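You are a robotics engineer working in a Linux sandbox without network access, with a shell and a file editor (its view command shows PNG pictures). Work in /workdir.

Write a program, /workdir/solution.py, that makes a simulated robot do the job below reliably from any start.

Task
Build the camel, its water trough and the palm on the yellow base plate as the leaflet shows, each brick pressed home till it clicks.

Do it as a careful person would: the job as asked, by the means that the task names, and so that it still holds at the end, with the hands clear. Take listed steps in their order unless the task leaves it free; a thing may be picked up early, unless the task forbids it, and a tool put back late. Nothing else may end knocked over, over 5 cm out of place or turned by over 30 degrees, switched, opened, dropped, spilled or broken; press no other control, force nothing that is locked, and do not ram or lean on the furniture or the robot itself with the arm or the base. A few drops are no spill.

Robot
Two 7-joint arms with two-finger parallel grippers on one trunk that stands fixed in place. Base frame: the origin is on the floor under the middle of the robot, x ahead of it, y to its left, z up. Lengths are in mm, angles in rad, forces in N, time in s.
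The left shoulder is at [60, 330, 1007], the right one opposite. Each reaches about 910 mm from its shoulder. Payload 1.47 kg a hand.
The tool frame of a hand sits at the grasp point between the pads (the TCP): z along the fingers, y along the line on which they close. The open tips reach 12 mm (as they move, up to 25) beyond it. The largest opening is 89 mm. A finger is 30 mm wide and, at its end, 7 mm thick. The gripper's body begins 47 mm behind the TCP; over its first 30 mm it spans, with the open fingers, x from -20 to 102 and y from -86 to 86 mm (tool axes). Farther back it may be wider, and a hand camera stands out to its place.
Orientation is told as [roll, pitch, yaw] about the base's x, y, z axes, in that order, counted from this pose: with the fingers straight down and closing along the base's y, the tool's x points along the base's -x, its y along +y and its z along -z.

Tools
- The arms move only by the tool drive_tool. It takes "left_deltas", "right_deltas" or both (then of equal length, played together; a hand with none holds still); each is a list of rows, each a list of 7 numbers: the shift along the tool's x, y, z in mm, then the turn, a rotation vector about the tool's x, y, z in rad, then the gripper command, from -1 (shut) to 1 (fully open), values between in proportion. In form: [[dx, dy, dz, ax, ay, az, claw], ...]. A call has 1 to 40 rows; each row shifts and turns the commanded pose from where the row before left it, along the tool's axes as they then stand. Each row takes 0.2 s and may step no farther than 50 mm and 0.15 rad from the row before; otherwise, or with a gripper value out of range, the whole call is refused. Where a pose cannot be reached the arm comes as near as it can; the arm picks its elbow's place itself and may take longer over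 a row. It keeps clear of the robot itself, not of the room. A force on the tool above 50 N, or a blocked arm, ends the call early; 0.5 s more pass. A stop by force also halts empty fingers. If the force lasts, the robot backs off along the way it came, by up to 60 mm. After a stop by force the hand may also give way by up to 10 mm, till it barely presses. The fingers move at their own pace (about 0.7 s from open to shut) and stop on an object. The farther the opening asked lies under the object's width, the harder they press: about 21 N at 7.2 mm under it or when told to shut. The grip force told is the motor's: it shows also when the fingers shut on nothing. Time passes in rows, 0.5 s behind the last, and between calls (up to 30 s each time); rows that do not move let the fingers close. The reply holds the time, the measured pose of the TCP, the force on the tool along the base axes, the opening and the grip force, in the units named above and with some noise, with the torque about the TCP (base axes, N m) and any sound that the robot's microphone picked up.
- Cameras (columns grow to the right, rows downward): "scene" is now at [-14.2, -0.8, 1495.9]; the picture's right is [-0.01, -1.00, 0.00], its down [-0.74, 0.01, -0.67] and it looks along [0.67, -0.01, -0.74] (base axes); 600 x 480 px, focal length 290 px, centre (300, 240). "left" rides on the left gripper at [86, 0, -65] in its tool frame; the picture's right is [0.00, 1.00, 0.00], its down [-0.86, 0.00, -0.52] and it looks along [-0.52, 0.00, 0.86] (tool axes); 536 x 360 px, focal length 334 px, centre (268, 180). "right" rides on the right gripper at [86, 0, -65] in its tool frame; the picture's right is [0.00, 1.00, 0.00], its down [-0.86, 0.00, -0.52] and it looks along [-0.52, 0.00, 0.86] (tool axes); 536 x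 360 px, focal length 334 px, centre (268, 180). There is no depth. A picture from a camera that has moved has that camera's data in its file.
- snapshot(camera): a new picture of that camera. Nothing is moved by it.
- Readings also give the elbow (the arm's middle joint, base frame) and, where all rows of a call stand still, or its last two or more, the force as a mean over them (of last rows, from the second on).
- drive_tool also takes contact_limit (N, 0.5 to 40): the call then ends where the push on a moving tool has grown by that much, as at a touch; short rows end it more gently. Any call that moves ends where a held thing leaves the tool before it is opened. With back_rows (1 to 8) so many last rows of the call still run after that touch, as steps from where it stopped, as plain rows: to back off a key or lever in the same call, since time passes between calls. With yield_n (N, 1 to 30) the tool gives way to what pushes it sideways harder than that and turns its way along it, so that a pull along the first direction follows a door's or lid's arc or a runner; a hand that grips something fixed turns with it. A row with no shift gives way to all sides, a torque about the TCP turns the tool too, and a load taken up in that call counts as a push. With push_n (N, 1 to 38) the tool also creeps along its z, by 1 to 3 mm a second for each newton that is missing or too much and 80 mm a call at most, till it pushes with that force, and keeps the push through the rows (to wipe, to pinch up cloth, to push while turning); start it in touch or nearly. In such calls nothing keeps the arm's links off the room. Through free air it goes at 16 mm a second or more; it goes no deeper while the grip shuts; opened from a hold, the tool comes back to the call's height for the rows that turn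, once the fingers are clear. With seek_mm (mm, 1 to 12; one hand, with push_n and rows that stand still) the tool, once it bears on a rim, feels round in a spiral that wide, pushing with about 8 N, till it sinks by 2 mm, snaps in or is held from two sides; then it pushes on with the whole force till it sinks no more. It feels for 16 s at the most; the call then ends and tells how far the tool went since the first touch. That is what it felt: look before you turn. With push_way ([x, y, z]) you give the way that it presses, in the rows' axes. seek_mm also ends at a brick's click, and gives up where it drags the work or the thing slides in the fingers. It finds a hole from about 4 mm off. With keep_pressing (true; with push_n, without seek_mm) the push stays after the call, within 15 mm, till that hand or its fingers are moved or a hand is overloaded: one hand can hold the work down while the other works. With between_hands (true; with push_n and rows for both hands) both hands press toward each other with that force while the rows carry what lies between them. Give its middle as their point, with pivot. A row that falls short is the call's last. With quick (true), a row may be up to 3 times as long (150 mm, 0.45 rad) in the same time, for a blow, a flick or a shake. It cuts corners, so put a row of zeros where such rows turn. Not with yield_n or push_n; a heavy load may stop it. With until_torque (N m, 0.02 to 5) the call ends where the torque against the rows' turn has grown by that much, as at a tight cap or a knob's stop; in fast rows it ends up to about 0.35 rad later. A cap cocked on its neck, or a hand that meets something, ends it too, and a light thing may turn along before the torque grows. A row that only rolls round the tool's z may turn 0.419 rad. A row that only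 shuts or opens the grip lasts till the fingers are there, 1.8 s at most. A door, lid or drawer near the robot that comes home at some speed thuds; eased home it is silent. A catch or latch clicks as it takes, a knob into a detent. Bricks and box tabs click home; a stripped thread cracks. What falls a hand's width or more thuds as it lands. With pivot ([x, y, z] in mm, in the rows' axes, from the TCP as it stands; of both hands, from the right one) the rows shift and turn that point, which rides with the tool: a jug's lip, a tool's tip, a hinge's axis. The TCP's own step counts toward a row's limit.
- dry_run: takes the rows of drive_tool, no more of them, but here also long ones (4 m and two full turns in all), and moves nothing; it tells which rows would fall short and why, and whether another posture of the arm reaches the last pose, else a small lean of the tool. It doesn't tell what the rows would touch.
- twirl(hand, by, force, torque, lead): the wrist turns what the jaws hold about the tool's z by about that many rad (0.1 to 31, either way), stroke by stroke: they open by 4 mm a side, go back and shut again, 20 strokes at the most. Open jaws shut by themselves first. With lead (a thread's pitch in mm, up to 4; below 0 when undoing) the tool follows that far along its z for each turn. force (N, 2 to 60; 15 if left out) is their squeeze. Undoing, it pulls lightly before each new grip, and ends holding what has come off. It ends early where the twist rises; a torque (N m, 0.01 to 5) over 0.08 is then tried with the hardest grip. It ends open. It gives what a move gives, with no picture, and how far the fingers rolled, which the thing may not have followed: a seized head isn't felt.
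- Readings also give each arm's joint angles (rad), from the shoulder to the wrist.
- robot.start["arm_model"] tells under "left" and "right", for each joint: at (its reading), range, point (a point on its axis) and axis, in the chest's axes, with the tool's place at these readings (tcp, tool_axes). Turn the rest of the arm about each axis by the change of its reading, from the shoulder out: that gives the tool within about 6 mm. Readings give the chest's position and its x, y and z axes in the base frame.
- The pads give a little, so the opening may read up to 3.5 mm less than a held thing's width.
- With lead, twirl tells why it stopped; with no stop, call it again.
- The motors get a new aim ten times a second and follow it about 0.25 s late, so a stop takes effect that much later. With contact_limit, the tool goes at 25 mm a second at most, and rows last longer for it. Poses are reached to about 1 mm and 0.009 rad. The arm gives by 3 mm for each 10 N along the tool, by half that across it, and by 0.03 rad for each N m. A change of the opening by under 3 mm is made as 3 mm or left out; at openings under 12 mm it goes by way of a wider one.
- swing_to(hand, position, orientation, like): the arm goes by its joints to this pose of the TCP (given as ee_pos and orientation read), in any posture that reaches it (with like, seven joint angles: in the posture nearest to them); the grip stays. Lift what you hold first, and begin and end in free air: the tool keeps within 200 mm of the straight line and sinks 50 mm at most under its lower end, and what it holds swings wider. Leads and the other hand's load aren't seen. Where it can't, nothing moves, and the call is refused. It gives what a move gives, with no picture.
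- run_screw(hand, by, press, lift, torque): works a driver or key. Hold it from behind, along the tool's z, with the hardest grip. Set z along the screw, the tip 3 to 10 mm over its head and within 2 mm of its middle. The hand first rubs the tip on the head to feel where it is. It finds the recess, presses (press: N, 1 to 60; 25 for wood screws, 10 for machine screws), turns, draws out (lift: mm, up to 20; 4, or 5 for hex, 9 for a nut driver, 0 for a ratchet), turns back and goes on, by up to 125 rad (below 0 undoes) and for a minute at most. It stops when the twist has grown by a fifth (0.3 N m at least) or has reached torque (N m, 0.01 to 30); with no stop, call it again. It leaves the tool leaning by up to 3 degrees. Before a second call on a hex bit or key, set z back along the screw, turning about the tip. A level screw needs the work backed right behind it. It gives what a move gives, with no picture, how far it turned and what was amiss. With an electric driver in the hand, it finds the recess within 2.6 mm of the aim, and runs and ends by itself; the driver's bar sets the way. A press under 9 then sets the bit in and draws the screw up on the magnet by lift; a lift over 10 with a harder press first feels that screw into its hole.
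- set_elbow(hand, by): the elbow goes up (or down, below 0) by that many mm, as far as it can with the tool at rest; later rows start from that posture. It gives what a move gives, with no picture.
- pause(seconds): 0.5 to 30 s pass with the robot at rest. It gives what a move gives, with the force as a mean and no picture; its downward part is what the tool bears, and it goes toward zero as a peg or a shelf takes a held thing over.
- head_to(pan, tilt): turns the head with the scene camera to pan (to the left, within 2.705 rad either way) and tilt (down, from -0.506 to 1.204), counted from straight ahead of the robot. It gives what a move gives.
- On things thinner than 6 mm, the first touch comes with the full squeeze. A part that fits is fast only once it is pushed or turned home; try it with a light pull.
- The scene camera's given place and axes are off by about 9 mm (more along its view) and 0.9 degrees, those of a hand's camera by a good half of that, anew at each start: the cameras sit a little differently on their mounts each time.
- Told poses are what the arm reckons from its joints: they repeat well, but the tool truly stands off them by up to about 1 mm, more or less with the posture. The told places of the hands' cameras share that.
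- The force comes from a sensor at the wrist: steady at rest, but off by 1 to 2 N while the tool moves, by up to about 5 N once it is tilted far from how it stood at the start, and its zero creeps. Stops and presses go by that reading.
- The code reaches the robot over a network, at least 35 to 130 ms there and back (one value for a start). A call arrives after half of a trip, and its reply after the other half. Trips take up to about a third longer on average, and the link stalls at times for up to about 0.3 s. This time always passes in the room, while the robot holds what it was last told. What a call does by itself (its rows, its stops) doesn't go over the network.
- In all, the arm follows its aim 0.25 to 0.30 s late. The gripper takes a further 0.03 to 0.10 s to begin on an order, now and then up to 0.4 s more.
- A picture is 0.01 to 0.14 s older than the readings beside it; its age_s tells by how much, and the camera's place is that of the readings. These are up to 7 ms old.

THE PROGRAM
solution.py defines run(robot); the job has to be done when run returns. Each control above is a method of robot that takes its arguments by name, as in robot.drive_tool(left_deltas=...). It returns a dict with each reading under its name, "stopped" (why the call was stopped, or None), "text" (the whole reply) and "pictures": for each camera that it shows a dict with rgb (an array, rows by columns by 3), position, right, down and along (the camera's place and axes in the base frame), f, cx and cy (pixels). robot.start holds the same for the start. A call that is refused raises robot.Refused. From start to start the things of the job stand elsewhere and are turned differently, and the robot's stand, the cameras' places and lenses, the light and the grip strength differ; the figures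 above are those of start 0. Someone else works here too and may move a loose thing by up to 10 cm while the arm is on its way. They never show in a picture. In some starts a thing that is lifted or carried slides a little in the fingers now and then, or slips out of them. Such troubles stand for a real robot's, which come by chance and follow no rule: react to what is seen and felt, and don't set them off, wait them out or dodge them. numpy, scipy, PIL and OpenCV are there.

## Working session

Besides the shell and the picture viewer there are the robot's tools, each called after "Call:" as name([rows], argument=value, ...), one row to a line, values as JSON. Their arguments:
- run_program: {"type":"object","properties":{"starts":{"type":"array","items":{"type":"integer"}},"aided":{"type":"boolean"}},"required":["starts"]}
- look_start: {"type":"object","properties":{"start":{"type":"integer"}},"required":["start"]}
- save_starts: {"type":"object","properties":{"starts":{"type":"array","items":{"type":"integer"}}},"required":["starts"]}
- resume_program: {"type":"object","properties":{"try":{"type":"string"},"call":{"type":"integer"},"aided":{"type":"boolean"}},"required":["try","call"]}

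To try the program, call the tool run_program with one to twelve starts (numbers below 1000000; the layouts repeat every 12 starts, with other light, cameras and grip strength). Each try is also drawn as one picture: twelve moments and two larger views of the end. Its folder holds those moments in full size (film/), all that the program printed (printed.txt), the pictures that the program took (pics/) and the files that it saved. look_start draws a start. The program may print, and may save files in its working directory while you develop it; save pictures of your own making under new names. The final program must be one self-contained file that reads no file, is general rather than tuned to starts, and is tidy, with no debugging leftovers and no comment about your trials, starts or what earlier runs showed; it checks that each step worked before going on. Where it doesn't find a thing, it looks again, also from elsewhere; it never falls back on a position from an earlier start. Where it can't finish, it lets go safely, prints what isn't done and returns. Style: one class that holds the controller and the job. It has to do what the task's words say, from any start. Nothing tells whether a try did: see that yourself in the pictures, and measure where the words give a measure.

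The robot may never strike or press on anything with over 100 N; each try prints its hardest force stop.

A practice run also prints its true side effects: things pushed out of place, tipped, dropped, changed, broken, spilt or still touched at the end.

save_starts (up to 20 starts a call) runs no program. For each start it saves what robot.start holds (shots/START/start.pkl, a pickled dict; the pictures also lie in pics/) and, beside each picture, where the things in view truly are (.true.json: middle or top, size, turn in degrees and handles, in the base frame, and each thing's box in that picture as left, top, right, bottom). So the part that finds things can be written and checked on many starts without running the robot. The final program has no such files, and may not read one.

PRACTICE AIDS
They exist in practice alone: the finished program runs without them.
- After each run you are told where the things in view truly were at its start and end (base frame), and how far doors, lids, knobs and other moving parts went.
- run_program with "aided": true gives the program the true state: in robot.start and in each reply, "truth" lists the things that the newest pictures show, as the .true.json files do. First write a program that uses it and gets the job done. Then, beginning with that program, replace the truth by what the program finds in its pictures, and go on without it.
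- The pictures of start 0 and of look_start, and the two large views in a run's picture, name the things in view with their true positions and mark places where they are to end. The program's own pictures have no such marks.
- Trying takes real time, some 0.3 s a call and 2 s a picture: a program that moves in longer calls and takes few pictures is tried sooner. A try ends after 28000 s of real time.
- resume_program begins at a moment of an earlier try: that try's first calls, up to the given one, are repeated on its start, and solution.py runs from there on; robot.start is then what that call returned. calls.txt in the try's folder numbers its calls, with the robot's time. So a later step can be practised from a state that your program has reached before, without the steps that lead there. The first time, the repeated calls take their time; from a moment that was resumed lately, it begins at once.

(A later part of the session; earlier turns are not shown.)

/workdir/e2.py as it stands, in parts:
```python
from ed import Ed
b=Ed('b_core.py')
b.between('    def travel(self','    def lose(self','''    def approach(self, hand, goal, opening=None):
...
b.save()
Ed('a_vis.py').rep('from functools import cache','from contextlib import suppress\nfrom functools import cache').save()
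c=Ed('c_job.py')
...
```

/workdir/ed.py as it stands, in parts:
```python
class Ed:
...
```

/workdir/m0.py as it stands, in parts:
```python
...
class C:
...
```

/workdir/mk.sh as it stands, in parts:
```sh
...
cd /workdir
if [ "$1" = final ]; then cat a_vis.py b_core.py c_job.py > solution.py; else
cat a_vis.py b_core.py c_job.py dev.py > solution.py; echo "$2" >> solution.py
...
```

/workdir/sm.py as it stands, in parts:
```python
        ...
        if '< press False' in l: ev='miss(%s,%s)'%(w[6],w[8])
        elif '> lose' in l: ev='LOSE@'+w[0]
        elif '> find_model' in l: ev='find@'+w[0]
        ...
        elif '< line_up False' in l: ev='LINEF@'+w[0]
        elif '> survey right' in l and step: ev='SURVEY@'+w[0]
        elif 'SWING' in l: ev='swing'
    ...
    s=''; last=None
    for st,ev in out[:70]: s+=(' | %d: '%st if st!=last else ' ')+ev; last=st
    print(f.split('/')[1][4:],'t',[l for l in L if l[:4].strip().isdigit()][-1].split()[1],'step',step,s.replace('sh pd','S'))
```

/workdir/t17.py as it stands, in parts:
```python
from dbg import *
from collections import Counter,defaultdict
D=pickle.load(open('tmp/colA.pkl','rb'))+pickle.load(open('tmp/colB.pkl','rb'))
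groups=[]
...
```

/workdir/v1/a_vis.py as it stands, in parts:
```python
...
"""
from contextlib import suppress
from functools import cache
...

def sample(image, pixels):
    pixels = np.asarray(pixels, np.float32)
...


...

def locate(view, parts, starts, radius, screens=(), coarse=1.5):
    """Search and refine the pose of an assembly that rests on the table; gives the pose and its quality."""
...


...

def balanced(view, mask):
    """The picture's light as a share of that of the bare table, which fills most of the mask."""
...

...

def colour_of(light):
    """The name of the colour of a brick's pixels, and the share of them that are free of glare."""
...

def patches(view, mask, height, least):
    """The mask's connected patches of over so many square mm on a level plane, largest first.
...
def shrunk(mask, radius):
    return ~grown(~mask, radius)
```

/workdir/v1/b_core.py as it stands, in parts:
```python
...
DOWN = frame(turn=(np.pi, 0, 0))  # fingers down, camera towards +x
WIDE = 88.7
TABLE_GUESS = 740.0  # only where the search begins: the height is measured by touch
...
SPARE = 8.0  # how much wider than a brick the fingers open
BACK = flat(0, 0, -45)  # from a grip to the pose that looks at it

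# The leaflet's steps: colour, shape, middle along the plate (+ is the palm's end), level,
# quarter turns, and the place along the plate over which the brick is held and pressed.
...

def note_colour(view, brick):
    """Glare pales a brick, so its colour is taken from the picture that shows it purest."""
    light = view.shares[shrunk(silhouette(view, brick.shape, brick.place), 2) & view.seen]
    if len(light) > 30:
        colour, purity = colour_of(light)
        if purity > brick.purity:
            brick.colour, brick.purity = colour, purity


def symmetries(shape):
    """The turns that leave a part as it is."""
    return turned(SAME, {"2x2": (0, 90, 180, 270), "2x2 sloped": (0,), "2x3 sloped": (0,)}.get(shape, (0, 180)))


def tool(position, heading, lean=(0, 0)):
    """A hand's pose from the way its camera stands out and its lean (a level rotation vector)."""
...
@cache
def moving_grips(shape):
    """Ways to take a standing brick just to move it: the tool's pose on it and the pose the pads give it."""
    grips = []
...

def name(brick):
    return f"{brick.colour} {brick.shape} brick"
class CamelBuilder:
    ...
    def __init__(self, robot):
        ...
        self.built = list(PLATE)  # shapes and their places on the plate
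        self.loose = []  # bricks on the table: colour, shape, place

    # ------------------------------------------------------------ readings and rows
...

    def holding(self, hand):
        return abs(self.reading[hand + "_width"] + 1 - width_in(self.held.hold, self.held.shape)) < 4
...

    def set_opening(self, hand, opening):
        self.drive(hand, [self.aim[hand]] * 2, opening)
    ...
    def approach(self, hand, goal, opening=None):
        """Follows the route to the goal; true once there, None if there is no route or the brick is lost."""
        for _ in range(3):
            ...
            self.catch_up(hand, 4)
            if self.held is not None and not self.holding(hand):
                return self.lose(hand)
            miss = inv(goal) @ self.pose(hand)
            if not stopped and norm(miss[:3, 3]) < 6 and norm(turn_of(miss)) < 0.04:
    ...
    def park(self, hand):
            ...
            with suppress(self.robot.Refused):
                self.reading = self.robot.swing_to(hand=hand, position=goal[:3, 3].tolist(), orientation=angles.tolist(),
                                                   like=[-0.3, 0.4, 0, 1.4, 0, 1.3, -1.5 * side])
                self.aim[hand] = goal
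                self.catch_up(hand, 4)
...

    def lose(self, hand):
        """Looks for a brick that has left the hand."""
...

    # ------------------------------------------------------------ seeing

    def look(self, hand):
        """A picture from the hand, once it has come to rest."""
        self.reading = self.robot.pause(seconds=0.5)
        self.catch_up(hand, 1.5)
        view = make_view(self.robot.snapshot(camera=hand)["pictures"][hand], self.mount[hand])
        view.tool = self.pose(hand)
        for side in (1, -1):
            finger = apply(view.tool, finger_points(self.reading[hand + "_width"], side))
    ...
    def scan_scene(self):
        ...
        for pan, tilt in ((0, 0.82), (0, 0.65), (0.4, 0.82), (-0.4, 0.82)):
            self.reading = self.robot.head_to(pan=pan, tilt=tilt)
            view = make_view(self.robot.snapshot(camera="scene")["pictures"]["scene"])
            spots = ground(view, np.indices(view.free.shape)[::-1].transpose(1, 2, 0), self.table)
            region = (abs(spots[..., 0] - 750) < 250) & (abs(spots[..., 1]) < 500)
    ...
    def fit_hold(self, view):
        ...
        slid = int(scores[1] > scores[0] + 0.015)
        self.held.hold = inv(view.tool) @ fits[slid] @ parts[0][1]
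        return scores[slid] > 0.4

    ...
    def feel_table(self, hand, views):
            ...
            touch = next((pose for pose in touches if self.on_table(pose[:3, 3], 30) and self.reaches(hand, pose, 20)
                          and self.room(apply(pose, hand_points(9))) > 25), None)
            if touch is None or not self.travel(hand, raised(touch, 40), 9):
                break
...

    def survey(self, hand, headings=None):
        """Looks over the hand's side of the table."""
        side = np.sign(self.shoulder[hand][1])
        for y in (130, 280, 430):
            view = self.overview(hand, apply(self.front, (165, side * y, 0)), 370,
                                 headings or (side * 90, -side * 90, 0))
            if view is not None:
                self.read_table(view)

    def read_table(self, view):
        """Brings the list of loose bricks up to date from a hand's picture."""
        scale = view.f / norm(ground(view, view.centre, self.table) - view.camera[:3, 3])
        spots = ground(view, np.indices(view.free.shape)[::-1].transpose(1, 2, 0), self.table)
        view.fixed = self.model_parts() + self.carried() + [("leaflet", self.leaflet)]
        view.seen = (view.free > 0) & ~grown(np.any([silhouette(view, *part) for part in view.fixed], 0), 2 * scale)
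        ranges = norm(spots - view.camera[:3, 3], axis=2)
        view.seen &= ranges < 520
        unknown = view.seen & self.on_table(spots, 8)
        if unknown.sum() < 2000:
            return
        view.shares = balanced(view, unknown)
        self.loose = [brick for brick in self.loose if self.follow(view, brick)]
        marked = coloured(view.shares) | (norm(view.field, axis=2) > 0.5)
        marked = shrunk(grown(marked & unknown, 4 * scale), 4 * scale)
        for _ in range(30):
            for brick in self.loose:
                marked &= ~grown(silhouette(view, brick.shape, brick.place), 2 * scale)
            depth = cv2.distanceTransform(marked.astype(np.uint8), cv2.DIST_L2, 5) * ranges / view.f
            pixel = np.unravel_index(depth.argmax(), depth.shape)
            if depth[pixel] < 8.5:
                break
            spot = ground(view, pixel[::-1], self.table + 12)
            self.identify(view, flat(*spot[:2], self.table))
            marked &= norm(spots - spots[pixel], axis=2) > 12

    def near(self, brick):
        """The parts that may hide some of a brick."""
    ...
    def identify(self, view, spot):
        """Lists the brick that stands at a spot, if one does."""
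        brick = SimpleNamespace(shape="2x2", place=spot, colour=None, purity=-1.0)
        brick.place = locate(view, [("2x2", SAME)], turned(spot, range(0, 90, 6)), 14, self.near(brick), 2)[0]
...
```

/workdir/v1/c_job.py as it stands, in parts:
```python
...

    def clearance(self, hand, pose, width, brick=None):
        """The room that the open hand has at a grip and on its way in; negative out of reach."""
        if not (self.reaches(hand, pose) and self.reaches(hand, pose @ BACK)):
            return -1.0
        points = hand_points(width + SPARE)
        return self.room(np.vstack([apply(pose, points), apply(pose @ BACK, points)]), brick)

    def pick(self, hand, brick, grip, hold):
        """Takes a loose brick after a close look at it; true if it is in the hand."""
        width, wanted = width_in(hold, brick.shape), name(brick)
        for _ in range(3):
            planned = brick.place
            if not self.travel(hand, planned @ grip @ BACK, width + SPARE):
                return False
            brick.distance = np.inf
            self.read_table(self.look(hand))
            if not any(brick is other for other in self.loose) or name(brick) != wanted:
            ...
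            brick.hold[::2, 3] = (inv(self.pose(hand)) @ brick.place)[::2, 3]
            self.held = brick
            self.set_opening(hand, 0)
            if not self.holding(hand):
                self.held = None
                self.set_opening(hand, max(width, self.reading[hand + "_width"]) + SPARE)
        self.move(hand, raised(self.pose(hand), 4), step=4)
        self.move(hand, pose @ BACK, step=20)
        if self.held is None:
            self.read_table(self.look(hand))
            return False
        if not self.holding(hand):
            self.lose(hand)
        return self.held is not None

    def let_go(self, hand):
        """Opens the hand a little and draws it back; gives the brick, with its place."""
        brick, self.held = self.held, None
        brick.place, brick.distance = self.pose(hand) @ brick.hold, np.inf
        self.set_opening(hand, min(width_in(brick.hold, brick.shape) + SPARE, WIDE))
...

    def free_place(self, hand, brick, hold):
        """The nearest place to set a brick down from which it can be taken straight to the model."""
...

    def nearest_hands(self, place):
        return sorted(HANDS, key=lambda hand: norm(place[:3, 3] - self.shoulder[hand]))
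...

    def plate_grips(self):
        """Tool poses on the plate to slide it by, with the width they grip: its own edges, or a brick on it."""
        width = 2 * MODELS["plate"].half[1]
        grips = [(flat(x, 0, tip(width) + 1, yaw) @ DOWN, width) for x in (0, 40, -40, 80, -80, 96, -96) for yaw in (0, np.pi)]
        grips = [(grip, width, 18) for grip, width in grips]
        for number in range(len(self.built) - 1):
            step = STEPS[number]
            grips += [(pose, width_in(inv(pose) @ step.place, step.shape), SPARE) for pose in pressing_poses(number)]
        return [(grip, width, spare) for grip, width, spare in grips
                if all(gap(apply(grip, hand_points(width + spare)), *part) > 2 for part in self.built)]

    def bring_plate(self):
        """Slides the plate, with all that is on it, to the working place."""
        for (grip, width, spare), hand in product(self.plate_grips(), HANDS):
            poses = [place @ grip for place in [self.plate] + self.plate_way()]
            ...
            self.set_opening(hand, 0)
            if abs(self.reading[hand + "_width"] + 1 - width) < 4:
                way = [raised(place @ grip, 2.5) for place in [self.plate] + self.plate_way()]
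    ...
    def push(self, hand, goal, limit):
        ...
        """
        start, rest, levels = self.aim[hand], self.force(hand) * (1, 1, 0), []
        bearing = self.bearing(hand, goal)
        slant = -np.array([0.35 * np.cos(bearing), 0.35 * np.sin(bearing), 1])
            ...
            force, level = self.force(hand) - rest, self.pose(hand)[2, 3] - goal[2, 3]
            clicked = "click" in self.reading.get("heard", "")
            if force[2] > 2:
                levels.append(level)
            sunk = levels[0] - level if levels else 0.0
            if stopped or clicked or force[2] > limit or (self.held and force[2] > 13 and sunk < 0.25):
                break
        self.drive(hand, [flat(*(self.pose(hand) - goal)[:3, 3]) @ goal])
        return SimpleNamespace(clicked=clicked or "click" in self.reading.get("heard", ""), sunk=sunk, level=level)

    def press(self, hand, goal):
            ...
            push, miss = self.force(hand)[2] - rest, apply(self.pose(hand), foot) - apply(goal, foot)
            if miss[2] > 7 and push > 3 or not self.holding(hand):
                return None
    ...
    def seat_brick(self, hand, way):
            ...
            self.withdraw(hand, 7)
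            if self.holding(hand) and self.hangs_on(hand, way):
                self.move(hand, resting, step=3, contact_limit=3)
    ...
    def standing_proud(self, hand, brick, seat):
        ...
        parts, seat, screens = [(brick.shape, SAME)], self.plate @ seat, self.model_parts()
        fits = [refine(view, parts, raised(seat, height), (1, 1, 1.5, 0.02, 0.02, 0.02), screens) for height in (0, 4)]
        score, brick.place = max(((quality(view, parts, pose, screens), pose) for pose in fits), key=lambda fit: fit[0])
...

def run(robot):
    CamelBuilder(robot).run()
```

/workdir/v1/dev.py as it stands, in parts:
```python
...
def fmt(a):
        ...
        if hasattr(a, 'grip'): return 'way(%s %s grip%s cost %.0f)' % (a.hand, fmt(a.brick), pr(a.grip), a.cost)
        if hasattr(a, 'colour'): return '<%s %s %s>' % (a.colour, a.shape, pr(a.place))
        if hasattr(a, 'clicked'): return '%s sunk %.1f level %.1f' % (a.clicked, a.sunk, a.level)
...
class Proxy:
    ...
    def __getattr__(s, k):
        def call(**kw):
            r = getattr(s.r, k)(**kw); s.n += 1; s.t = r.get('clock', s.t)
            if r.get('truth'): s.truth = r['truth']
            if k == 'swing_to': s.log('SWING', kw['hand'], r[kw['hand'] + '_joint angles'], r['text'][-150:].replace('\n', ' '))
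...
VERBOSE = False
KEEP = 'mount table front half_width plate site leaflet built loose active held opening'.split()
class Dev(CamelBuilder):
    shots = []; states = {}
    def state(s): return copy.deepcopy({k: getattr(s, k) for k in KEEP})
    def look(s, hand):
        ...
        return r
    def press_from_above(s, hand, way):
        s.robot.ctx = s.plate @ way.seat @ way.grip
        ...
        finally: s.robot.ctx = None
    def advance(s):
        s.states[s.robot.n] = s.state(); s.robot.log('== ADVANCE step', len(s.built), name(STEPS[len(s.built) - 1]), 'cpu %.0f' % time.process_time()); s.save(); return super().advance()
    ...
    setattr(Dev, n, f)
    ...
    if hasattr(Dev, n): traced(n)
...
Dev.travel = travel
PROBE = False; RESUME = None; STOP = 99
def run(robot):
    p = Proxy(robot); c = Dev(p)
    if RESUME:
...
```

```bash
cd /workdir && cat > x2.py <<'E'
from ed import Ed
a=Ed('a_vis.py')
a.between('def colour_of(light):','def patches(','''def purity_of(light):
    """How far each pixel is from grey; glare lowers it."""
    return np.ptp(light, axis=-1) / (light.max(-1) + 0.02)


def colours_of(light):
    """The name of each pixel's colour."""
    purity, shade, strongest = purity_of(light), hue(light), light.argmax(-1)
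    tests = {"white": purity < np.where((shade > 0.42) & (shade < 1), 0.38, 0.22),
             "green": strongest == 1, "blue": strongest == 2, "yellow": shade > 0.42,
             "red": (shade < 0.08) & (purity > 0.5), "orange": purity + 1.5 * np.ptp(light, axis=-1) > 1.16}
    return np.select(list(tests.values()), list(tests), "brown")


''')
a.rep('''def sample(image, pixels):''','''def ground_map(view, height):
    return ground(view, np.indices(view.free.shape)[::-1].transpose(1, 2, 0), height)


def sample(image, pixels):''')
a.rep('''def balanced(view, mask):''','''def lying_pose(views, shape, middle, screens):
    """The pose of a brick that lies in any way about there, and its quality; the first view leads the search."""
    ray = middle - views[0].camera[:3, 3]
    fits = []
    for tilt in range(0, 181, 18):
        spins = 4 * max(round(5 * np.sin(np.radians(tilt))), 0.25)
        for spin in np.arange(0, 360 / len(symmetries(shape)), 360 / spins):
            lying = frame(turn=(0, np.radians(tilt), 0)) @ flat(0, 0, -HEIGHT / 2, np.radians(spin))
            parts = [(shape, lying)]
            pose = search(views[0], parts, turned(frame(middle), range(0, 360, 10)),
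                          MODELS[shape].half[0] / 4 + 8, screens, 3)
            pose = max((frame(ray / norm(ray) * depth) @ pose for depth in np.arange(-10, 11, 2.5)),
                       key=lambda other: sum(quality(view, parts, other, screens) for view in views[1:]))
            for view in views * 2:
                pose = refine(view, parts, pose, (1, 1, 1, 0.05, 0.05, 0.05), screens, (3, 2, 1.5))
            values = np.concatenate([agreement(view, parts, pose, screens) for view in views])
            if len(values) > 60:
                fits.append(((values - 0.35).sum(), values.mean(), pose @ lying))
    return max(fits, key=lambda fit: fit[0], default=(0, 0, None))[:0:-1]


def balanced(view, mask):''')
a.rep('''def locate(view,''','''def symmetries(shape):
    """The turns that leave a part as it is."""
    return turned(SAME, (0,) if "sloped" in shape else (0, 90, 180, 270) if shape == "2x2" else (0, 180))


def locate(view,''')
a.rep('''    return ~grown(~mask, radius)
''','''    return ~grown(~mask, radius)


def inwardness(mask):
    """How many pixels deep each pixel lies in the mask."""
    return cv2.distanceTransform(mask.astype(np.uint8), cv2.DIST_L2, 5)
''')
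a.rep('from contextlib import suppress','from collections import Counter\nfrom contextlib import suppress')
a.save()

b=Ed('b_core.py')
b.between('def note_colour(','def tool(','''def note_colour(view, brick):
    """Glare pales a brick, so its colour is taken from the picture that shows it purest."""
    light = view.shares[shrunk(silhouette(view, brick.shape, brick.place), 2) & view.seen]
    purity = purity_of(light)
    if len(light) > 30 and purity.mean() > brick.purity:
        brick.colour = str(colours_of(np.median(light[purity >= np.percentile(purity, 60)], 0)))
        brick.purity = purity.mean()


def doubt(brick):
    """Lets the next good picture decide anew about a brick's colour, shape and place."""
    brick.purity, brick.distance = -1.0, np.inf


''')
b.between('''@cache
def moving_grips(''','def name(','''@cache
def moving_grips(shape, face):
    """Ways to take a brick that lies on one of FACES just to move it.

    Each is the tool's pose on the brick, and the pose that the closing pads make of that.
    """
    grips = []
    for quarter, roll, pitch, high in product(range(4), (0, 8, -8), (0, 10, -10, 20, -20, 30, -30), (0, 8.5)):
        base = FACES[face] @ flat(0, 0, 0, quarter * np.pi / 2)
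        points = apply(inv(base), MODELS[shape].outer)
        length, width, height = np.ptp(points, axis=0)
        base = base @ flat(*(points.min(0) + (length / 2, width / 2, 0)))
        on_lip, on_studs = abs(base[0, 1]) > 0.5 and "sloped" in shape, abs(base[2, 1]) > 0.5
        if width > 70 or on_lip and (roll or high) or on_studs and "sloped" in shape:
            continue
        floor = 1.2 if on_lip and face == 0 else max(height - 19.4 - 1.5 * bool(pitch or roll), 2.5) + high
        for shift in (0, -40, 40) if length > 120 else (0,):
            poses = []
            for lean in (roll, 0):
                pose = frame(turn=(0, -np.radians(pitch), 0)) @ frame(turn=(np.radians(lean), 0, 0)) @ DOWN
                fingers = np.vstack([finger_points(width + abs(lean), side) for side in (1, -1)])
                x, y, _ = apply(pose, (-8 * np.sign(pitch), 0, tip(width) - 6))
                poses.append(base @ flat(shift - x, -y, floor - apply(pose, fingers)[:, 2].min()) @ pose)
            grips.append((abs(pitch) + 5 * (abs(roll) + high) + 25 * (on_lip or on_studs) + abs(shift) / 3, *poses))
    return [grip[1:] for grip in sorted(grips, key=lambda grip: grip[0])]


def setting_down(hold, shape):
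    """The pose on level ground in which to let go of a held brick: as upright as the hand allows, leaning to +x."""
    studs = hold[:3, 2]
    way = studs[:2] + (0.2 * (studs[2] > 0.7), 1e-9)
    hand, body = hand_points(width_in(hold, shape) + SPARE), apply(hold, MODELS[shape].outer)
    for lean in np.minimum(np.radians(range(55, -1, -5)), np.arccos(np.clip(-studs[2], -1, 1))):
        up = np.r_[way / norm(way) * np.sin(lean), -np.cos(lean)]
        if (hand @ up + np.where(hand[:, 2] > 0, 3, -4)).min() > (body @ up).min():
            break
    across = np.cross(up, studs + 1e-3 * hold[:3, 0])
    level = frame(hold[:3, 3] + up * ((body - hold[:3, 3]) @ up).min())
    level[:3, :3] = np.c_[np.cross(across, up) / norm(across), across / norm(across), up]
    return inv(level) @ hold


''')
b.rep('''BACK = flat(0, 0, -45)  # from a grip to the pose that looks at it
''','''BACK = flat(0, 0, -45)  # from a grip to the pose that looks at it
FACES = [frame(turn=(x * np.pi / 2, y * np.pi / 2, 0)) for x, y in ((0, 0), (2, 0), (1, 0), (-1, 0), (0, 1), (0, -1))]
''')
b.rep('''        self.loose = []  # bricks on the table: colour, shape, place
''','''        self.joints = 0  # clicks heard, less pops
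        self.loose = []  # bricks not built in: colour, shape, place, and whether they have fallen
        self.headings = [90, -90, 0, 45, -45]  # taken in turn, so that a new search sees from elsewhere
''')
b.between('    def holding(self, hand):','    def set_opening(','''    def grips(self, hand, width):
        return abs(self.reading[hand + "_width"] + 1 - width) < 4

    def call(self, control, **arguments):
        """Uses a control of the robot, and counts the joints that click home or pop loose."""
        self.reading = {**self.reading, "heard": "", **getattr(self.robot, control)(**arguments)}
        self.joints += self.reading["heard"].count("click") - self.reading["heard"].count("pop")
        return self.reading

    def check_hold(self):
        if self.held is not None and not self.grips(self.active, width_in(self.held.hold, self.held.shape)):
            raise InterruptedError(f"the {name(self.held)} has slipped out of the {self.active} hand")

    def drive(self, hand, poses, opening=None, **options):
        """Plays one commanded pose a row; gives the reason if the call was stopped."""
        if opening is not None:
            self.opening[hand] = opening
        claw = float(np.clip(2 * self.opening[hand] / WIDE - 1, -1, 1))
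        for first in range(0, len(poses), 40):
            chain = [self.aim[hand]] + poses[first:first + 40]
            steps = [inv(here) @ there for here, there in zip(chain, chain[1:])]
            rows = [[*step[:3, 3].tolist(), *turn_of(step).tolist(), claw] for step in steps]
            stopped = self.call("drive_tool", **{hand + "_deltas": rows}, **options)["stopped"]
            self.aim[hand] = self.pose(hand) if stopped else chain[-1]
            self.check_hold()
            if stopped:
                return stopped
        return None

''')
b.rep('''true once there, None if there is no route or the brick is lost.''','''true once there, None if there is no route.''')
b.rep('''            if self.held is not None and not self.holding(hand):
                return self.lose(hand)
''','')
b.rep('''                self.reading = self.robot.swing_to(hand=hand, position=goal[:3, 3].tolist(), orientation=angles.tolist(),
                                                   like=[-0.3, 0.4, 0, 1.4, 0, 1.3, -1.5 * side])
''','''                self.call("swing_to", hand=hand, position=goal[:3, 3].tolist(), orientation=angles.tolist(),
                          like=[-0.3, 0.4, 0, 1.4, 0, 1.3, -1.5 * side])
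''')
b.between('    def lose(self, hand):','    # ------------------------------------------------------------ seeing','')
b.rep('''        self.reading = self.robot.pause(seconds=0.5)
        self.catch_up(hand, 1.5)
        view = make_view(self.robot.snapshot(camera=hand)["pictures"][hand], self.mount[hand])
        view.tool = self.pose(hand)
''','''        self.call("pause", seconds=0.5)
        self.catch_up(hand, 1.5)
        view = make_view(self.call("snapshot", camera=hand)["pictures"][hand], self.mount[hand])
        self.check_hold()
        view.tool, view.marked = self.pose(hand), None
''')
b.rep('''            self.reading = self.robot.head_to(pan=pan, tilt=tilt)
            view = make_view(self.robot.snapshot(camera="scene")["pictures"]["scene"])
''','''            self.call("head_to", pan=pan, tilt=tilt)
            view = make_view(self.call("snapshot", camera="scene")["pictures"]["scene"])
''')
for _ in range(3):
    b.s=b.s.replace('ground(view, np.indices(view.free.shape)[::-1].transpose(1, 2, 0), self.table)','ground_map(view, self.table)')
b.between('    def survey(self','    def near(self','''    def survey(self, hand, headings=None):
        """Looks over the hand's side of the table; gives the views."""
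        side, views = np.sign(self.shoulder[hand][1]), []
        for y in (130, 280, 430):
            view = self.overview(hand, apply(self.front, (165, side * y, 0)), 370,
                                 headings or (side * 90, -side * 90, 0))
            if view is not None:
                self.read_table(view)
                views.append(view)
        return views

    def read_table(self, view):
        """Brings the list of loose bricks up to date from a hand's picture; finds those that stand on the table."""
        view.scale = view.f / norm(ground(view, view.centre, self.table) - view.camera[:3, 3])
        spots = ground_map(view, self.table)
        ranges = norm(spots - view.camera[:3, 3], axis=2)
        view.fixed = self.model_parts() + self.carried() + [("leaflet", self.leaflet)]
        view.seen = (view.free > 0) & (ranges < 520) & ~covered(view, view.fixed)
        unknown = view.seen & self.on_table(spots, 8)
        if unknown.sum() < 2000:
            return
        view.shares = balanced(view, unknown)
        self.loose = [brick for brick in self.loose if self.follow(view, brick)]
        marked = coloured(view.shares) | (norm(view.field, axis=2) > 0.5)
        view.marked = marked = shrunk(grown(marked & unknown, 4 * view.scale), 4 * view.scale)
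        for _ in range(30):
            marked = marked & ~covered(view, self.screens())
            depth = inwardness(marked) * ranges / view.f
            pixel = np.unravel_index(depth.argmax(), depth.shape)
            if depth[pixel] < 8.5:
                break
            spot = ground(view, pixel[::-1], self.table + 12)
            self.identify(view, flat(*spot[:2], self.table))
            marked &= norm(spots - spots[pixel], axis=2) > 12

''')
b.rep('''def note_colour(''','''def covered(view, parts):
    """The pixels of the parts, with a margin."""
    mask = np.zeros(view.free.shape, bool)
    for part in parts:
        mask |= silhouette(view, *part)
    return grown(mask, 2 * view.scale)


def note_colour(''')
b.rep('''        note_colour(view, brick)
        if distance < 0.9 * brick.distance or brick.colour != colour:
            self.choose_shape(view, brick)
''','''        if not brick.fallen:
            note_colour(view, brick)
            if distance < 0.9 * brick.distance or brick.colour != colour:
                self.choose_shape(view, brick)
''')
b.rep('colour=None, purity=-1.0)','colour=None, purity=-1.0, fallen=False)')
b.s+='''
    # ------------------------------------------------------------ missing bricks

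    def lacks(self, wanted):
        """Whether fewer bricks of that kind are known than are still needed."""
        return name(wanted) in Counter(map(name, STEPS[len(self.built) - 1:])) - Counter(map(name, self.loose))

    def strays(self, view, colour):
        """How many mm deep each pixel lies in a patch of the colour that no known part accounts for."""
        parts = self.model_parts() + self.screens()
        colours = ["yellow"] + [brick.colour for brick in STEPS[:len(self.built) - 1] + self.loose]
        mask = (colours_of(view.shares) == colour) & (view.marked | covered(view, parts)) & (view.free > 0)
        mask = shrunk(grown(mask, 2 * view.scale), 2 * view.scale)
        mask &= ~covered(view, [part for part, own in zip(parts, colours) if own == colour])
        return inwardness(mask) / view.scale

    def seek(self, wanted, spot):
        """Looks at a spot from three sides for a brick that may lie in any way, on anything; true once it is listed."""
        hand, views = self.nearest_hands(flat(*spot[:2], self.table))[0], []
        for heading in self.headings[:3]:
            view = self.overview(hand, spot, 290, np.add(heading, (0, 45, -45, 180)))
            if view is not None:
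                self.fit_model(view)
                self.read_table(view)
                if not self.lacks(wanted):
                    return True
                views += [view] * (view.marked is not None)
        return len(views) > 1 and self.fit_stray(views, wanted, spot)

    def fit_stray(self, views, wanted, spot):
        """Finds where the views' stray patches meet in space and fits the brick there; true if it is listed."""
        grid = np.mgrid[-160:161:4, -160:161:4, 8:170:4].reshape(3, 81, -1).transpose(1, 2, 0)
        grid = grid + (*spot[:2], self.table)
        depths = np.array([sample(np.pad(self.strays(view, wanted.colour)[1:-1, 1:-1], 1), project(view, grid))
                           for view in views]).reshape(len(views), -1)
        grid = grid.reshape(-1, 3)
        scores = np.minimum(depths, 7).sum(0) - 0.01 * (grid[:, 2] - self.table)
        for _ in range(3):
            if scores.max() < 6:
                break
            near = norm(grid - grid[scores.argmax()], axis=1) < 2 * MODELS[wanted.shape].half[0]
            core = near & (scores > 0.85 * scores.max())
            middle = grid[core].mean(0)
            screens = [part for part in self.model_parts() + self.screens() if gap(middle[None], *part) < 60]
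            order = np.argsort(-depths[:, core].mean(1))
            place, score = lying_pose([views[i] for i in order], wanted.shape, middle, screens)
            if score > 0.42 and self.room(body_points(wanted.shape, place)) > -4:
                self.loose.append(SimpleNamespace(colour=wanted.colour, shape=wanted.shape, place=place,
                                                  purity=1.0, distance=290, fallen=True))
                return True
            scores[near] = 0
        return False

    def hunt(self, wanted, spots=()):
        """Looks for a missing brick at the spots, then all over the table, then on the model."""
        if any(self.seek(wanted, spot) for spot in spots):
            return
        self.headings.append(self.headings.pop(0))
        for brick in self.loose:
            doubt(brick)
        for hand in self.nearest_hands(self.pose(self.active or "right")):
            for view in self.survey(hand, self.headings):
                if not self.lacks(wanted):
                    return
                depth = self.strays(view, wanted.colour) if view.marked is not None else np.zeros((1, 1))
                pixel = np.unravel_index(depth.argmax(), depth.shape)
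                if depth[pixel] > 6 and self.seek(wanted, ground(view, pixel[::-1], self.table + 12)):
                    return
        if self.lacks(wanted):
            self.seek(wanted, self.plate[:3, 3])
'''
b.save()
E
cat ed.py; python x2.py
```

```text
class Ed:
    def __init__(s,f): s.f=f; s.s=open(f).read()
    def rep(s,a,b):
        assert s.s.count(a)==1,(s.s.count(a),a); s.s=s.s.replace(a,b); return s
    def between(s,a,b,new):
        assert s.s.count(a)==1,(s.s.count(a),a); i=s.s.index(a); j=s.s.index(b,i+len(a)) if b else len(s.s); s.s=s.s[:i]+new+s.s[j:]; return s
    def save(s): open(s.f,'w').write(s.s)
```

```bash
cd /workdir && cat > x3.py <<'E'
from ed import Ed
b=Ed('b_core.py')
b.rep('''        self.held.hold = inv(view.tool) @ fits[slid] @ parts[0][1]
        return''','''        if scores[slid] > 0.4:
            self.held.hold = inv(view.tool) @ fits[slid] @ parts[0][1]
        return''')
b.rep('''        self.headings = [''','''        self.hunted = set()  # kinds of brick that a search has failed to find
        self.headings = [''')
b.rep('''@cache
def moving_grips(''','''def on_studs(step, pose, shift=0):
    """From a pressing pose the one in which the fingers, held together, rest on the brick's studs."""
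    return flat(step.held_at + shift, 0, step.place[2, 3] + HEIGHT + STUD_HEIGHT + tip(NARROW), yaw_of(pose)) @ DOWN


@cache
def moving_grips(''')
b.s=b.s.replace('on_lip, on_studs =','by_lip, by_studs =').replace('or on_lip and (roll or high) or on_studs and','or by_lip and (roll or high) or by_studs and').replace('1.2 if on_lip','1.2 if by_lip').replace('(on_lip or on_studs)','(by_lip or by_studs)')
b.rep('WIDE = 88.7','WIDE, NARROW = 88.7, 9.0  # openings')
b.s=b.s.replace('tip(9)','tip(NARROW)').replace('hand_points(9)','hand_points(NARROW)').replace('raised(touch, 40), 9)','raised(touch, 40), NARROW)')
b.save()
c=Ed('c_job.py')
c.between('    def clearance(','    def pick(','''    def clearance(self, hand, pose, width, brick=None):
        """The room that the open hand and the wrist have at a grip and on the way in; negative out of reach."""
        if not (self.reaches(hand, pose) and self.reaches(hand, pose @ BACK)):
            return -1.0
        wrist = pose[:3, 3] - 247 * pose[:3, 2]
        inward = np.cross(pose[:3, 2], np.cross(self.shoulder[hand] - wrist, pose[:3, 2]))
        knuckle = wrist + 76 * inward / norm(inward) + 55 * np.vstack([np.eye(3), -np.eye(3)])
        points = hand_points(width + SPARE)
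        points = np.vstack([apply(pose, points), apply(pose @ BACK, points), knuckle])
        return self.room(points, brick) if points[:, 2].min() > self.table + 0.8 else -1.0

''')
c.rep('            brick.distance = np.inf\n            self.read_table(self.look(hand))','            doubt(brick)\n            self.read_table(self.look(hand))')
c.between('''            self.held = brick
''','    def let_go(','''            self.set_opening(hand, 0)
            if self.grips(hand, width):
                self.held = brick
            else:
                self.set_opening(hand, max(width, self.reading[hand + "_width"]) + SPARE)
        self.move(hand, raised(self.pose(hand), 4), step=4)
        self.move(hand, pose @ BACK, step=20)
        if self.held is None:
            self.read_table(self.look(hand))
        return self.held is not None

''')
c.between('    def free_place(','    def nearest_hands(','''    def let_down(self):
        """Lowers what may still be in the hand straight down until it touches, lets go, and looks for the brick."""
        hand, brick, self.held = self.active, self.held, None
        pose = self.pose(hand)
        if self.call("pause", seconds=0.5)[hand + "_width"] > 5:
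            self.move(hand, raised(pose, self.table + tip(0) - pose[2, 3]), step=5, contact_limit=2.5)
            self.set_opening(hand, min(self.reading[hand + "_width"] + SPARE, WIDE))
        self.withdraw(hand, 45)
        self.hunt(brick, [(pose @ brick.hold)[:3, 3]])

    def free_place(self, hand, brick, hold):
        """The nearest place to set a brick down from which it can be taken straight to the model."""
        spots = apply(self.front, [(x, y, 0) for x in range(45, 300, 15) for y in range(-520, 521, 15)])
        spots = [spot for spot in spots if self.reaches(hand, tool(spot + 30 * UP, 0), 25)]
        others = [(*part, 0) for part in self.screens(brick)] + [("plate", place, 25) for place in self.plate_way()]
        number = max(number for number, step in enumerate(STEPS) if name(step) == name(brick))
        lying, width = setting_down(hold, brick.shape), width_in(hold, brick.shape)
        for margin, spot in product((26, 16), sorted(spots, key=lambda spot: norm(spot - brick.place[:3, 3]))):
            if any(gap(spot[None] + UP, shape, place) < margin + extra + 16 for shape, place, extra in others):
                continue
            yaw = yaw_of(brick.place) if lying[2, 2] > 0.99 else self.bearing(hand, flat(*spot))
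            for level in turned(flat(*spot, yaw), (0, 45, -45, 90, -90, 135, -135, 180)):
                points, pose = body_points(brick.shape, level @ lying), level @ lying @ inv(hold)
                moved = SimpleNamespace(shape=brick.shape, place=level)
                if (self.reaches(hand, pose) and self.on_table(points, 22).all()
                        and all(gap(points, shape, place) > margin + extra for shape, place, extra in others)
                        and self.clearance(hand, pose, width, brick) > 6
                        and any(way.cost < 20 for way in self.ways(moved, number, brick, self.site))):
                    return level @ lying
        return None

    def put_down(self):
        """Sets the held brick down on a free place; one that had toppled is tilted so far that it rights itself."""
        hand, brick = self.active, self.held
        for _ in range(4):
            place = self.free_place(hand, brick, brick.hold)
            if place is None or not self.travel(hand, place @ inv(brick.hold) @ BACK):
                break
            view = self.look(hand)
            self.fit_hold(view)
            self.read_table(view)
            pose = place @ inv(brick.hold)
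            if self.room(apply(pose, self.outline(hand))) < 5:
                continue
            self.move(hand, raised(pose, 10), step=15, contact_limit=5)
            self.move(hand, raised(pose, -4), step=2, contact_limit=2.5)
            if self.pose(hand)[2, 3] < pose[2, 3] + 6:
                self.let_go(hand)
                if place[2, 2] < 0.99:
                    return self.hunt(brick, [place[:3, 3]])
                brick.place, brick.fallen = flat(*brick.place[:2, 3], self.table, yaw_of(brick.place)), False
                return self.loose.append(brick)
            self.withdraw(hand, 45)
        return self.let_down()

    def shift(self, brick):
        """Moves a brick to a free place, turning it towards upright; false if no hand can take it."""
        face = int(np.argmax([(brick.place @ face)[2, 2] for face in FACES]))
        grips = [(grip, inv(aligned)) for grip, aligned in moving_grips(brick.shape, face)]
        if face:
            grips.sort(key=lambda grip: np.digitize(setting_down(grip[1], brick.shape)[2, 2], (0.75, -0.35)))
        for least, (grip, hold), hand in product((4, 1.8), grips, self.nearest_hands(brick.place)):
            if (self.clearance(hand, brick.place @ grip, width_in(hold, brick.shape), brick) > least
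                    and self.free_place(hand, brick, hold) is not None):
                if self.pick(hand, brick, grip, hold):
                    self.put_down()
                return True
        return False

''')
c.between('    def plate_grips(self):','    def bring_plate(','''    def plate_grips(self):
        """Tool poses on the plate to slide it by, with the width they grip: its own edges, or a brick on it."""
        width, grips = 2 * MODELS["plate"].half[1], []
        for pitch, along, yaw in product((0, 20, -20, 40), (0, 40, -40, 80, -80, 96, -96), (0, np.pi)):
            pose = flat(along, 0, 0, yaw) @ frame(turn=(0, -np.radians(pitch), 0)) @ DOWN @ flat(0, 0, -tip(width))
            grips.append((raised(pose, 1 + 15 * abs(pose[2, 0])), width, width + 18))
        for number, step in enumerate(STEPS[:len(self.built) - 1]):
            for pose in pressing_poses(number):
                width = width_in(inv(pose) @ step.place, step.shape)
                grips.append((pose, width, width + SPARE))
        return [(grip, width, opening) for grip, width, opening in grips
                if all(gap(apply(grip, hand_points(opening)), *part) > 2 for part in self.built)]

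''')
c.rep('for (grip, width, spare), hand in','for (grip, width, opening), hand in')
c.s=c.s.replace('width + spare','opening')
c.rep('''if abs(self.reading[hand + "_width"] + 1 - width) < 4:''','if self.grips(hand, width):')
c.rep('''                if not self.holding(hand):
                    self.lose(hand)
                    return False
''','')
c.rep('''        start, rest, levels = self.aim[hand], self.force(hand) * (1, 1, 0), []
''','''        start, rest, levels, joints = self.aim[hand], self.force(hand) * (1, 1, 0), [], self.joints
''')
c.rep('''            clicked = "click" in self.reading.get("heard", "")
''','')
c.rep('if stopped or clicked or force','if stopped or self.joints > joints or force')
c.rep('''clicked=clicked or "click" in self.reading.get("heard", "")''','clicked=self.joints > joints')
c.rep(' and push > 3 or not self.holding(hand):',' and push > 3:')
c.rep('if self.holding(hand) and self.hangs_on','if self.hangs_on')
c.between('''        fits = [refine(view, parts, raised(seat, height), (1, 1, 1.5''','def run(robot):','''        fits = [refine(view, parts, raised(seat, height), (play, play, 1.5, 0.015, 0.015, play / 50), screens)
                for height, play in ((0, 0.05), (0, 1), (4, 1))]
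        scores = [quality(view, parts, pose, screens) for pose in fits]
        if max(scores) < 0.4:
            return None
        brick.place = fits[np.argmax(scores)]
        return min(apply(inv(seat) @ pose, MODELS[brick.shape].studs)[:, 2].max() - HEIGHT
                   for pose, score in zip(fits, scores) if score > max(scores) - 0.04)

    def press_from_above(self, hand, pose):
        """Presses on a brick's studs with the fingers together, until a click or a firm force."""
        goal = self.plate @ pose
        self.move(hand, raised(goal, 15), NARROW)
        self.move(hand, goal, step=3, contact_limit=3)
        self.push(hand, goal, 35)
        self.move(hand, raised(goal, 26), step=15)

    def press_again(self):
        """A joint has popped: presses on the uncovered bricks, newest first, until it has clicked home."""
        count = len(self.built) - 1
        for number in reversed(range(count)):
            step = STEPS[number]
            for shift, pose, hand in product((0, -6, 6), pressing_poses(number), HANDS):
                pose = on_studs(step, pose, shift)
                points = apply(raised(pose, 2), hand_points(NARROW))
                if (self.joints < count and self.reaches(hand, self.plate @ pose)
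                        and all(gap(points, *part) > 1.5 for part in self.built)):
                    if self.travel(hand, self.plate @ raised(pose, 26), NARROW) and self.fit_model(self.look(hand)):
                        self.press_from_above(hand, pose)
                    break
        if self.joints < count:
            print("All bricks were pressed firmly again, but one click is still missing.")
        self.joints = count

    def fit_brick(self, hand, way):
        """Builds the held brick in; true once it has clicked and is seen to be home."""
        if self.seat_brick(hand, way) is None:
            return False
        brick, count, pose = self.let_go(hand), len(self.built), way.seat @ way.grip
        for tries_left in (2, 1, 0):
            proud = self.standing_proud(hand, brick, way.seat)
            if proud is None:
                self.travel(hand, self.plate @ pose @ BACK)
            elif proud < 1.5 and (self.joints >= count or not tries_left):
                self.joints = min(self.joints, count)
                return True
            elif tries_left == 2 or tries_left and proud < 3.3:
                self.press_from_above(hand, on_studs(STEPS[count - 1], pose))
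        if self.joints >= count:
            raise RuntimeError(f"the {name(brick)} has clicked but doesn't sit right")
        brick.fallen = True
        self.loose.append(brick)
        return False

    def build_step(self):
        """Builds the next brick in, or else brings it or what is in its way to a better place."""
        number = len(self.built) - 1
        step = STEPS[number]
        bricks = [brick for brick in self.loose if name(brick) == name(step)]
        ways = [way for brick in bricks if not brick.fallen for way in self.ways(brick, number)]
        if ways:
            way = min(ways, key=lambda way: way.cost + 8 * (way.hand != self.active)
                      + apart(way.brick.place, self.plate) / 20)
            if self.pick(way.hand, way.brick, way.grip, inv(way.grip)) and self.fit_brick(way.hand, way):
                self.built.append((step.shape, step.place))
            return
        neighbours = [other for other, brick in product(self.loose, bricks) if other is not brick
                      and gap(body_points(brick.shape, brick.place), other.shape, other.place) < 22]
        if not any(self.shift(brick) for brick in bricks + neighbours):
            self.loose = [brick for brick in self.loose if name(brick) != name(step)]
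            self.hunt(step)

    def advance(self):
        """Does the next thing that brings the job on."""
        if self.held is not None:
            return self.put_down()
        for step in STEPS[len(self.built) - 1:]:
            if self.lacks(step) and name(step) not in self.hunted:
                self.hunt(step)
                self.hunted |= {name(step)} if self.lacks(step) else set()
        self.site = self.plate if self.workable(self.plate) else self.choose_site()
        if any(self.shift(brick) for brick in [brick for brick in self.loose if brick.fallen] + self.blockers(self.site)):
            return None
        if self.site is not self.plate:
            return self.bring_plate()
        if self.joints < len(self.built) - 1:
            return self.press_again()
        return self.build_step()

    def attempt(self, action):
        """Runs an action; if a brick slips out meanwhile, it is looked for."""
        try:
            action()
        except InterruptedError as trouble:
            print(f"Looking again, because {trouble}.")
            self.let_down()

    def inspect(self):
        """Sees from above that each uncovered brick is still in its place."""
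        view = self.find_model(self.active or "right")
        parts = self.model_parts()
        for step, part in zip(STEPS, parts[1:]):
            values = agreement(view, [part], SAME, [other for other in parts if other is not part])
            if len(values) > 70 and values.mean() < 0.3:
                raise RuntimeError(f"the {name(step)} has left its place")

    def build(self):
        self.explore()
        for count, step in enumerate(STEPS, 1):
            for _ in range(20):
                if len(self.built) == count:
                    self.attempt(self.advance)
            if len(self.built) == count:
                raise RuntimeError(f"the {name(step)} can't be put in place")
        if self.joints < len(STEPS):
            self.press_again()
        self.inspect()

    def run(self):
        try:
            self.build()
            print("The camel, its trough and the palm are built.")
        except (RuntimeError, self.robot.Refused) as trouble:
            left = ", ".join(name(step) for step in STEPS[len(self.built) - 1:])
            print(f"Not finished, because {trouble}. Bricks not built in: {left or 'none'}.")
        finally:
            if self.held is not None:
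                self.attempt(self.put_down)
            if self.active is not None:
                self.park(self.active)


''')
c.rep('''brick.place, brick.distance = self.pose(hand) @ brick.hold, np.inf''','''brick.place = self.pose(hand) @ brick.hold''')
c.save()
d=Ed('dev.py')
d.rep("loose active held opening'","loose active held opening joints hunted'")
d.between("    def press_from_above(s, hand, way):","    def advance(s):",'''    def press_from_above(s, hand, pose):
        s.robot.ctx = s.plate @ pose; j = s.joints
        try: super().press_from_above(hand, pose); return s.joints > j
        finally: s.robot.ctx = None
    def drive(s, hand, poses, opening=None, **options):
        if s.held is not None and DROP and len(poses) > 3 and not options and s.rng.random() < DROP and s.drops[name(s.held), len(s.built)] < 1 and len(s.built) not in NODROP:
            near = [i for i, p in enumerate(poses) if room_plate(s, p @ s.held.hold) < 25]
            i = s.rng.choice(near) if near and s.rng.random() < 0.75 else s.rng.integers(len(poses))
            p = poses[i] @ s.held.hold
            if s.on_table(p[:3, 3], 55) and p[2, 3] > s.table + 25:
                s.drops[name(s.held), len(s.built)] += 1
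                super().drive(hand, poses[:i + 1], opening); held, s.held = s.held, None
                t = s.rng.normal(0, 0.25, 3) * (s.rng.random() < 0.6)
                if s.rng.random() < 0.3 and s.room(apply(raised(s.aim[hand], 30) @ frame(turn=(0, -1, 0)), hand_points(40))) > 10: t = np.array([0, -1.0, 0])
                super().drive(hand, [raised(s.aim[hand], 30 * k / 8 * t.any()) @ frame(turn=t * k / 8) for k in range(1, 9)])
                s.robot.log('DEVDROP', name(held), pr(s.pose(hand) @ held.hold))
                super().drive(hand, [s.aim[hand]] * 3, min(WIDE, width_in(held.hold, held.shape) + 14)); super().drive(hand, [s.aim[hand]] * 3, 0); s.held = held; s.check_hold()
        return super().drive(hand, poses, opening, **options)
''')
d.rep("    shots = []; states = {}\n","    shots = []; states = {}; drops = Counter()\n")
d.rep("class Dev(CamelBuilder):","def room_plate(s, p): return gap(np.r_[p[:2, 3], s.table + 3][None], 'plate', s.plate)\nclass Dev(CamelBuilder):")
d.rep("press_from_above lose find_model","press_from_above let_down hunt seek fit_stray press_again inspect find_model")
d.rep("PROBE = False; RESUME = None","DROP = 0; NODROP = (); PROBE = False; RESUME = None")
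d.rep("c = Dev(p)\n","c = Dev(p); c.rng = np.random.default_rng(int(robot.start['pictures']['scene']['rgb'].sum()))\n")
d.rep("""            if r.get('truth')""","""            if k != 'drive_tool' and r.get('heard'): s.log('HEARD', k, r['heard'])
            if r.get('truth')""")
d.rep("return '<%s %s %s>' % (a.colour, a.shape, pr(a.place))","return '<%s %s %s%s>' % (a.colour, a.shape, pr(a.place), ' FALLEN' * getattr(a, 'fallen', 0))")
d.save()
s=Ed('sm.py')
s.rep("elif '> lose' in l: ev='LOSE@'+w[0]","""elif 'DEVDROP' in l: ev='drop@'+w[0]
        elif '> let_down' in l and 'drop' not in (out[-1][1] if out else ''): ev='LOSE@'+w[0]
        elif '< fit_stray' in l: ev='stray'+w[4][0]
        elif '< seek' in l and not out[-1][1].startswith('stray'): ev='seek'+w[4][0]
        elif ' pop' in l: ev='POP@'+w[0]
        elif '> press_again' in l: ev='AGAIN@'+w[0]""")
s.rep("'> survey right' in l and step","'> survey' in l and step")
s.rep('out[:70]','out[:150]')
s.save()
E
python x3.py && ./mk.sh dev "DROP=0.5" && awk 'length>120{print FILENAME":"FNR": "length}' a_vis.py b_core.py c_job.py; grep -n "holding\|\.lose\|self.tries" b_core.py c_job.py
```

```text
1760 solution.py
c_job.py:138: 123
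c_job.py:427: 122
```

```bash
cd /workdir && cat > t19.py <<'E'
from dbg import *
for shape in ('2x2','2x4','2x8','2x2 sloped','2x3 sloped'):
    for face in range(6):
        t=time.time(); G=moving_grips(shape,face)
        r=[np.degrees(np.arccos(np.clip(setting_down(inv(a),shape)[2,2],-1,1))) for g,a in G]
        if G: print(shape,face,len(G),'first',pr(inv(FACES[face])@G[0][0]),'tilts',np.round(r[:6]),'best %.0f'%min(r),'n ok',sum(x<41 for x in r),sum(x<110 for x in r),'%.1fs'%(time.time()-t))
        else: print(shape,face,'none')
print(pr(setting_down(inv(moving_grips('2x2',0)[5][1]),'2x2')))
E
python t19.py; grep LOOK runs/014_start6/log.txt | awk '{print $1,$4,$5,$6,$7,$8,$9,$10}' | awk '$1>70 && $1<115'
```

```text
2x2 0 168 first [  0.    0.   28.9 180.    0.    0. ] tilts [0. 0. 0. 0. 0. 0.] best 0 n ok 168 168 0.3s
2x2 1 168 first [  0.    0.    5.5 180.    0.    0. ] tilts [125. 125. 125. 125. 135. 130.] best 100 n ok 0 36 0.3s
2x2 2 168 first [ -0.   11.7  21.3 180.    0.   90. ] tilts [35. 50. 45. 30. 45. 60.] best 15 n ok 123 168 0.3s
2x2 3 168 first [ -0.  -11.7  21.3 180.    0.   90. ] tilts [50. 35. 45. 60. 45. 30.] best 15 n ok 123 168 0.3s
2x2 4 168 first [-11.7   0.   21.3 180.    0.    0. ] tilts [50. 35. 45. 60. 45. 30.] best 15 n ok 123 168 0.3s
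2x2 5 168 first [ 11.7   0.   21.3 180.    0.    0. ] tilts [35. 50. 45. 30. 45. 60.] best 15 n ok 123 168 0.3s
2x4 0 168 first [  0.    0.   28.9 180.    0.    0. ] tilts [0. 0. 0. 0. 0. 0.] best 0 n ok 168 168 0.3s
2x4 1 168 first [  0.    0.    5.5 180.    0.    0. ] tilts [125. 125. 125. 125. 135. 115.] best 95 n ok 0 45 0.3s
2x4 2 168 first [ -0.   11.7  16.7 180.    0.   90. ] tilts [35. 55. 45. 25. 45. 60.] best 15 n ok 120 168 0.3s
2x4 3 168 first [ -0.  -11.7  16.7 180.    0.   90. ] tilts [55. 35. 45. 60. 45. 25.] best 15 n ok 120 168 0.3s
2x4 4 168 first [-11.7   0.   37.3 180.    0.    0. ] tilts [40. 35. 35. 45. 45. 25.] best 10 n ok 132 168 0.3s
2x4 5 168 first [ 11.7   0.   37.3 180.    0.    0. ] tilts [35. 40. 45. 25. 35. 45.] best 10 n ok 132 168 0.3s
2x8 0 252 first [  0.    0.   28.9 180.    0.    0. ] tilts [0. 0. 0. 0. 0. 0.] best 0 n ok 252 252 0.5s
2x8 1 252 first [  0.    0.    5.5 180.    0.    0. ] tilts [125. 125. 135. 115. 135. 115.] best 95 n ok 0 120 0.4s
2x8 2 252 first [  0.   11.7  21.4 180.    0.    0. ] tilts [35. 35. 35. 35. 35. 35.] best 35 n ok 252 252 0.4s
2x8 3 252 first [  0.  -11.7  21.4 180.    0.    0. ] tilts [35. 35. 35. 35. 35. 35.] best 35 n ok 252 252 0.4s
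2x8 4 168 first [-11.7   0.   69.3 180.    0.    0. ] tilts [35. 35. 25. 45. 45. 25.] best 5 n ok 132 168 0.3s
2x8 5 168 first [ 11.7   0.   69.3 180.    0.    0. ] tilts [35. 35. 45. 25. 25. 45.] best 5 n ok 132 168 0.3s
2x2 sloped 0 98 first [  0.    0.   28.9 180.    0.    0. ] tilts [0. 0. 0. 0. 0. 0.] best 0 n ok 98 98 0.2s
2x2 sloped 1 98 first [  0.    0.    5.5 180.    0.    0. ] tilts [125. 160. 135. 130. 145. 160.] best 100 n ok 0 11 0.2s
2x2 sloped 2 14 first [ -0.   11.7  21.3 180.    0.   90. ] tilts [35. 50. 45. 30. 45. 60.] best 20 n ok 6 14 0.0s
2x2 sloped 3 14 first [ -0.  -11.7  21.3 180.    0.   90. ] tilts [50. 35. 45. 60. 45. 30.] best 20 n ok 6 14 0.0s
2x2 sloped 4 84 first [-11.7   0.   21.3 180.    0.    0. ] tilts [50. 35. 45. 60. 45. 30.] best 15 n ok 39 84 0.1s
2x2 sloped 5 84 first [ 11.7   0.   21.3 180.    0.    0. ] tilts [35. 50. 45. 30. 45. 60.] best 15 n ok 39 84 0.2s
2x3 sloped 0 98 first [  0.    0.   28.9 180.    0.    0. ] tilts [0. 0. 0. 0. 0. 0.] best 0 n ok 98 98 0.2s
2x3 sloped 1 98 first [  0.    0.    5.5 180.    0.    0. ] tilts [125. 125. 135. 115. 135. 165.] best 95 n ok 0 26 0.2s
2x3 sloped 2 14 first [ -0.   11.7  19.7 180.    0.   90. ] tilts [35. 50. 45. 30. 45. 60.] best 20 n ok 6 14 0.0s
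2x3 sloped 3 14 first [ -0.  -11.7  19.7 180.    0.   90. ] tilts [50. 35. 45. 60. 45. 30.] best 20 n ok 6 14 0.0s
2x3 sloped 4 84 first [-11.7   0.   29.3 180.    0.    0. ] tilts [45. 35. 40. 55. 45. 25.] best 10 n ok 42 84 0.2s
2x3 sloped 5 84 first [ 11.7   0.   29.3 180.    0.    0. ] tilts [35. 45. 45. 25. 40. 55.] best 10 n ok 42 84 0.2s
[ 0. -0.  0. -0.  0. -0.]
71 right [599.6 14.9 806.4 -180.0 -0.06 -89.7]
74 right [581.0 -314.6 818.4 179.89 0.0 -83.8]
83 right [597.4 -9.1 975.1 -179.89 0.0 -89.82]
86 right [643.1 -334.9 818.0 180.0 -0.11 -89.99]
94 right [601.1 92.9 807.6 179.89 -0.11 -89.99]
97 right [600.1 93.3 797.4 179.89 -0.11 -89.99]
113 right [601.3 95.8 824.4 179.89 0.0 -89.82]
```

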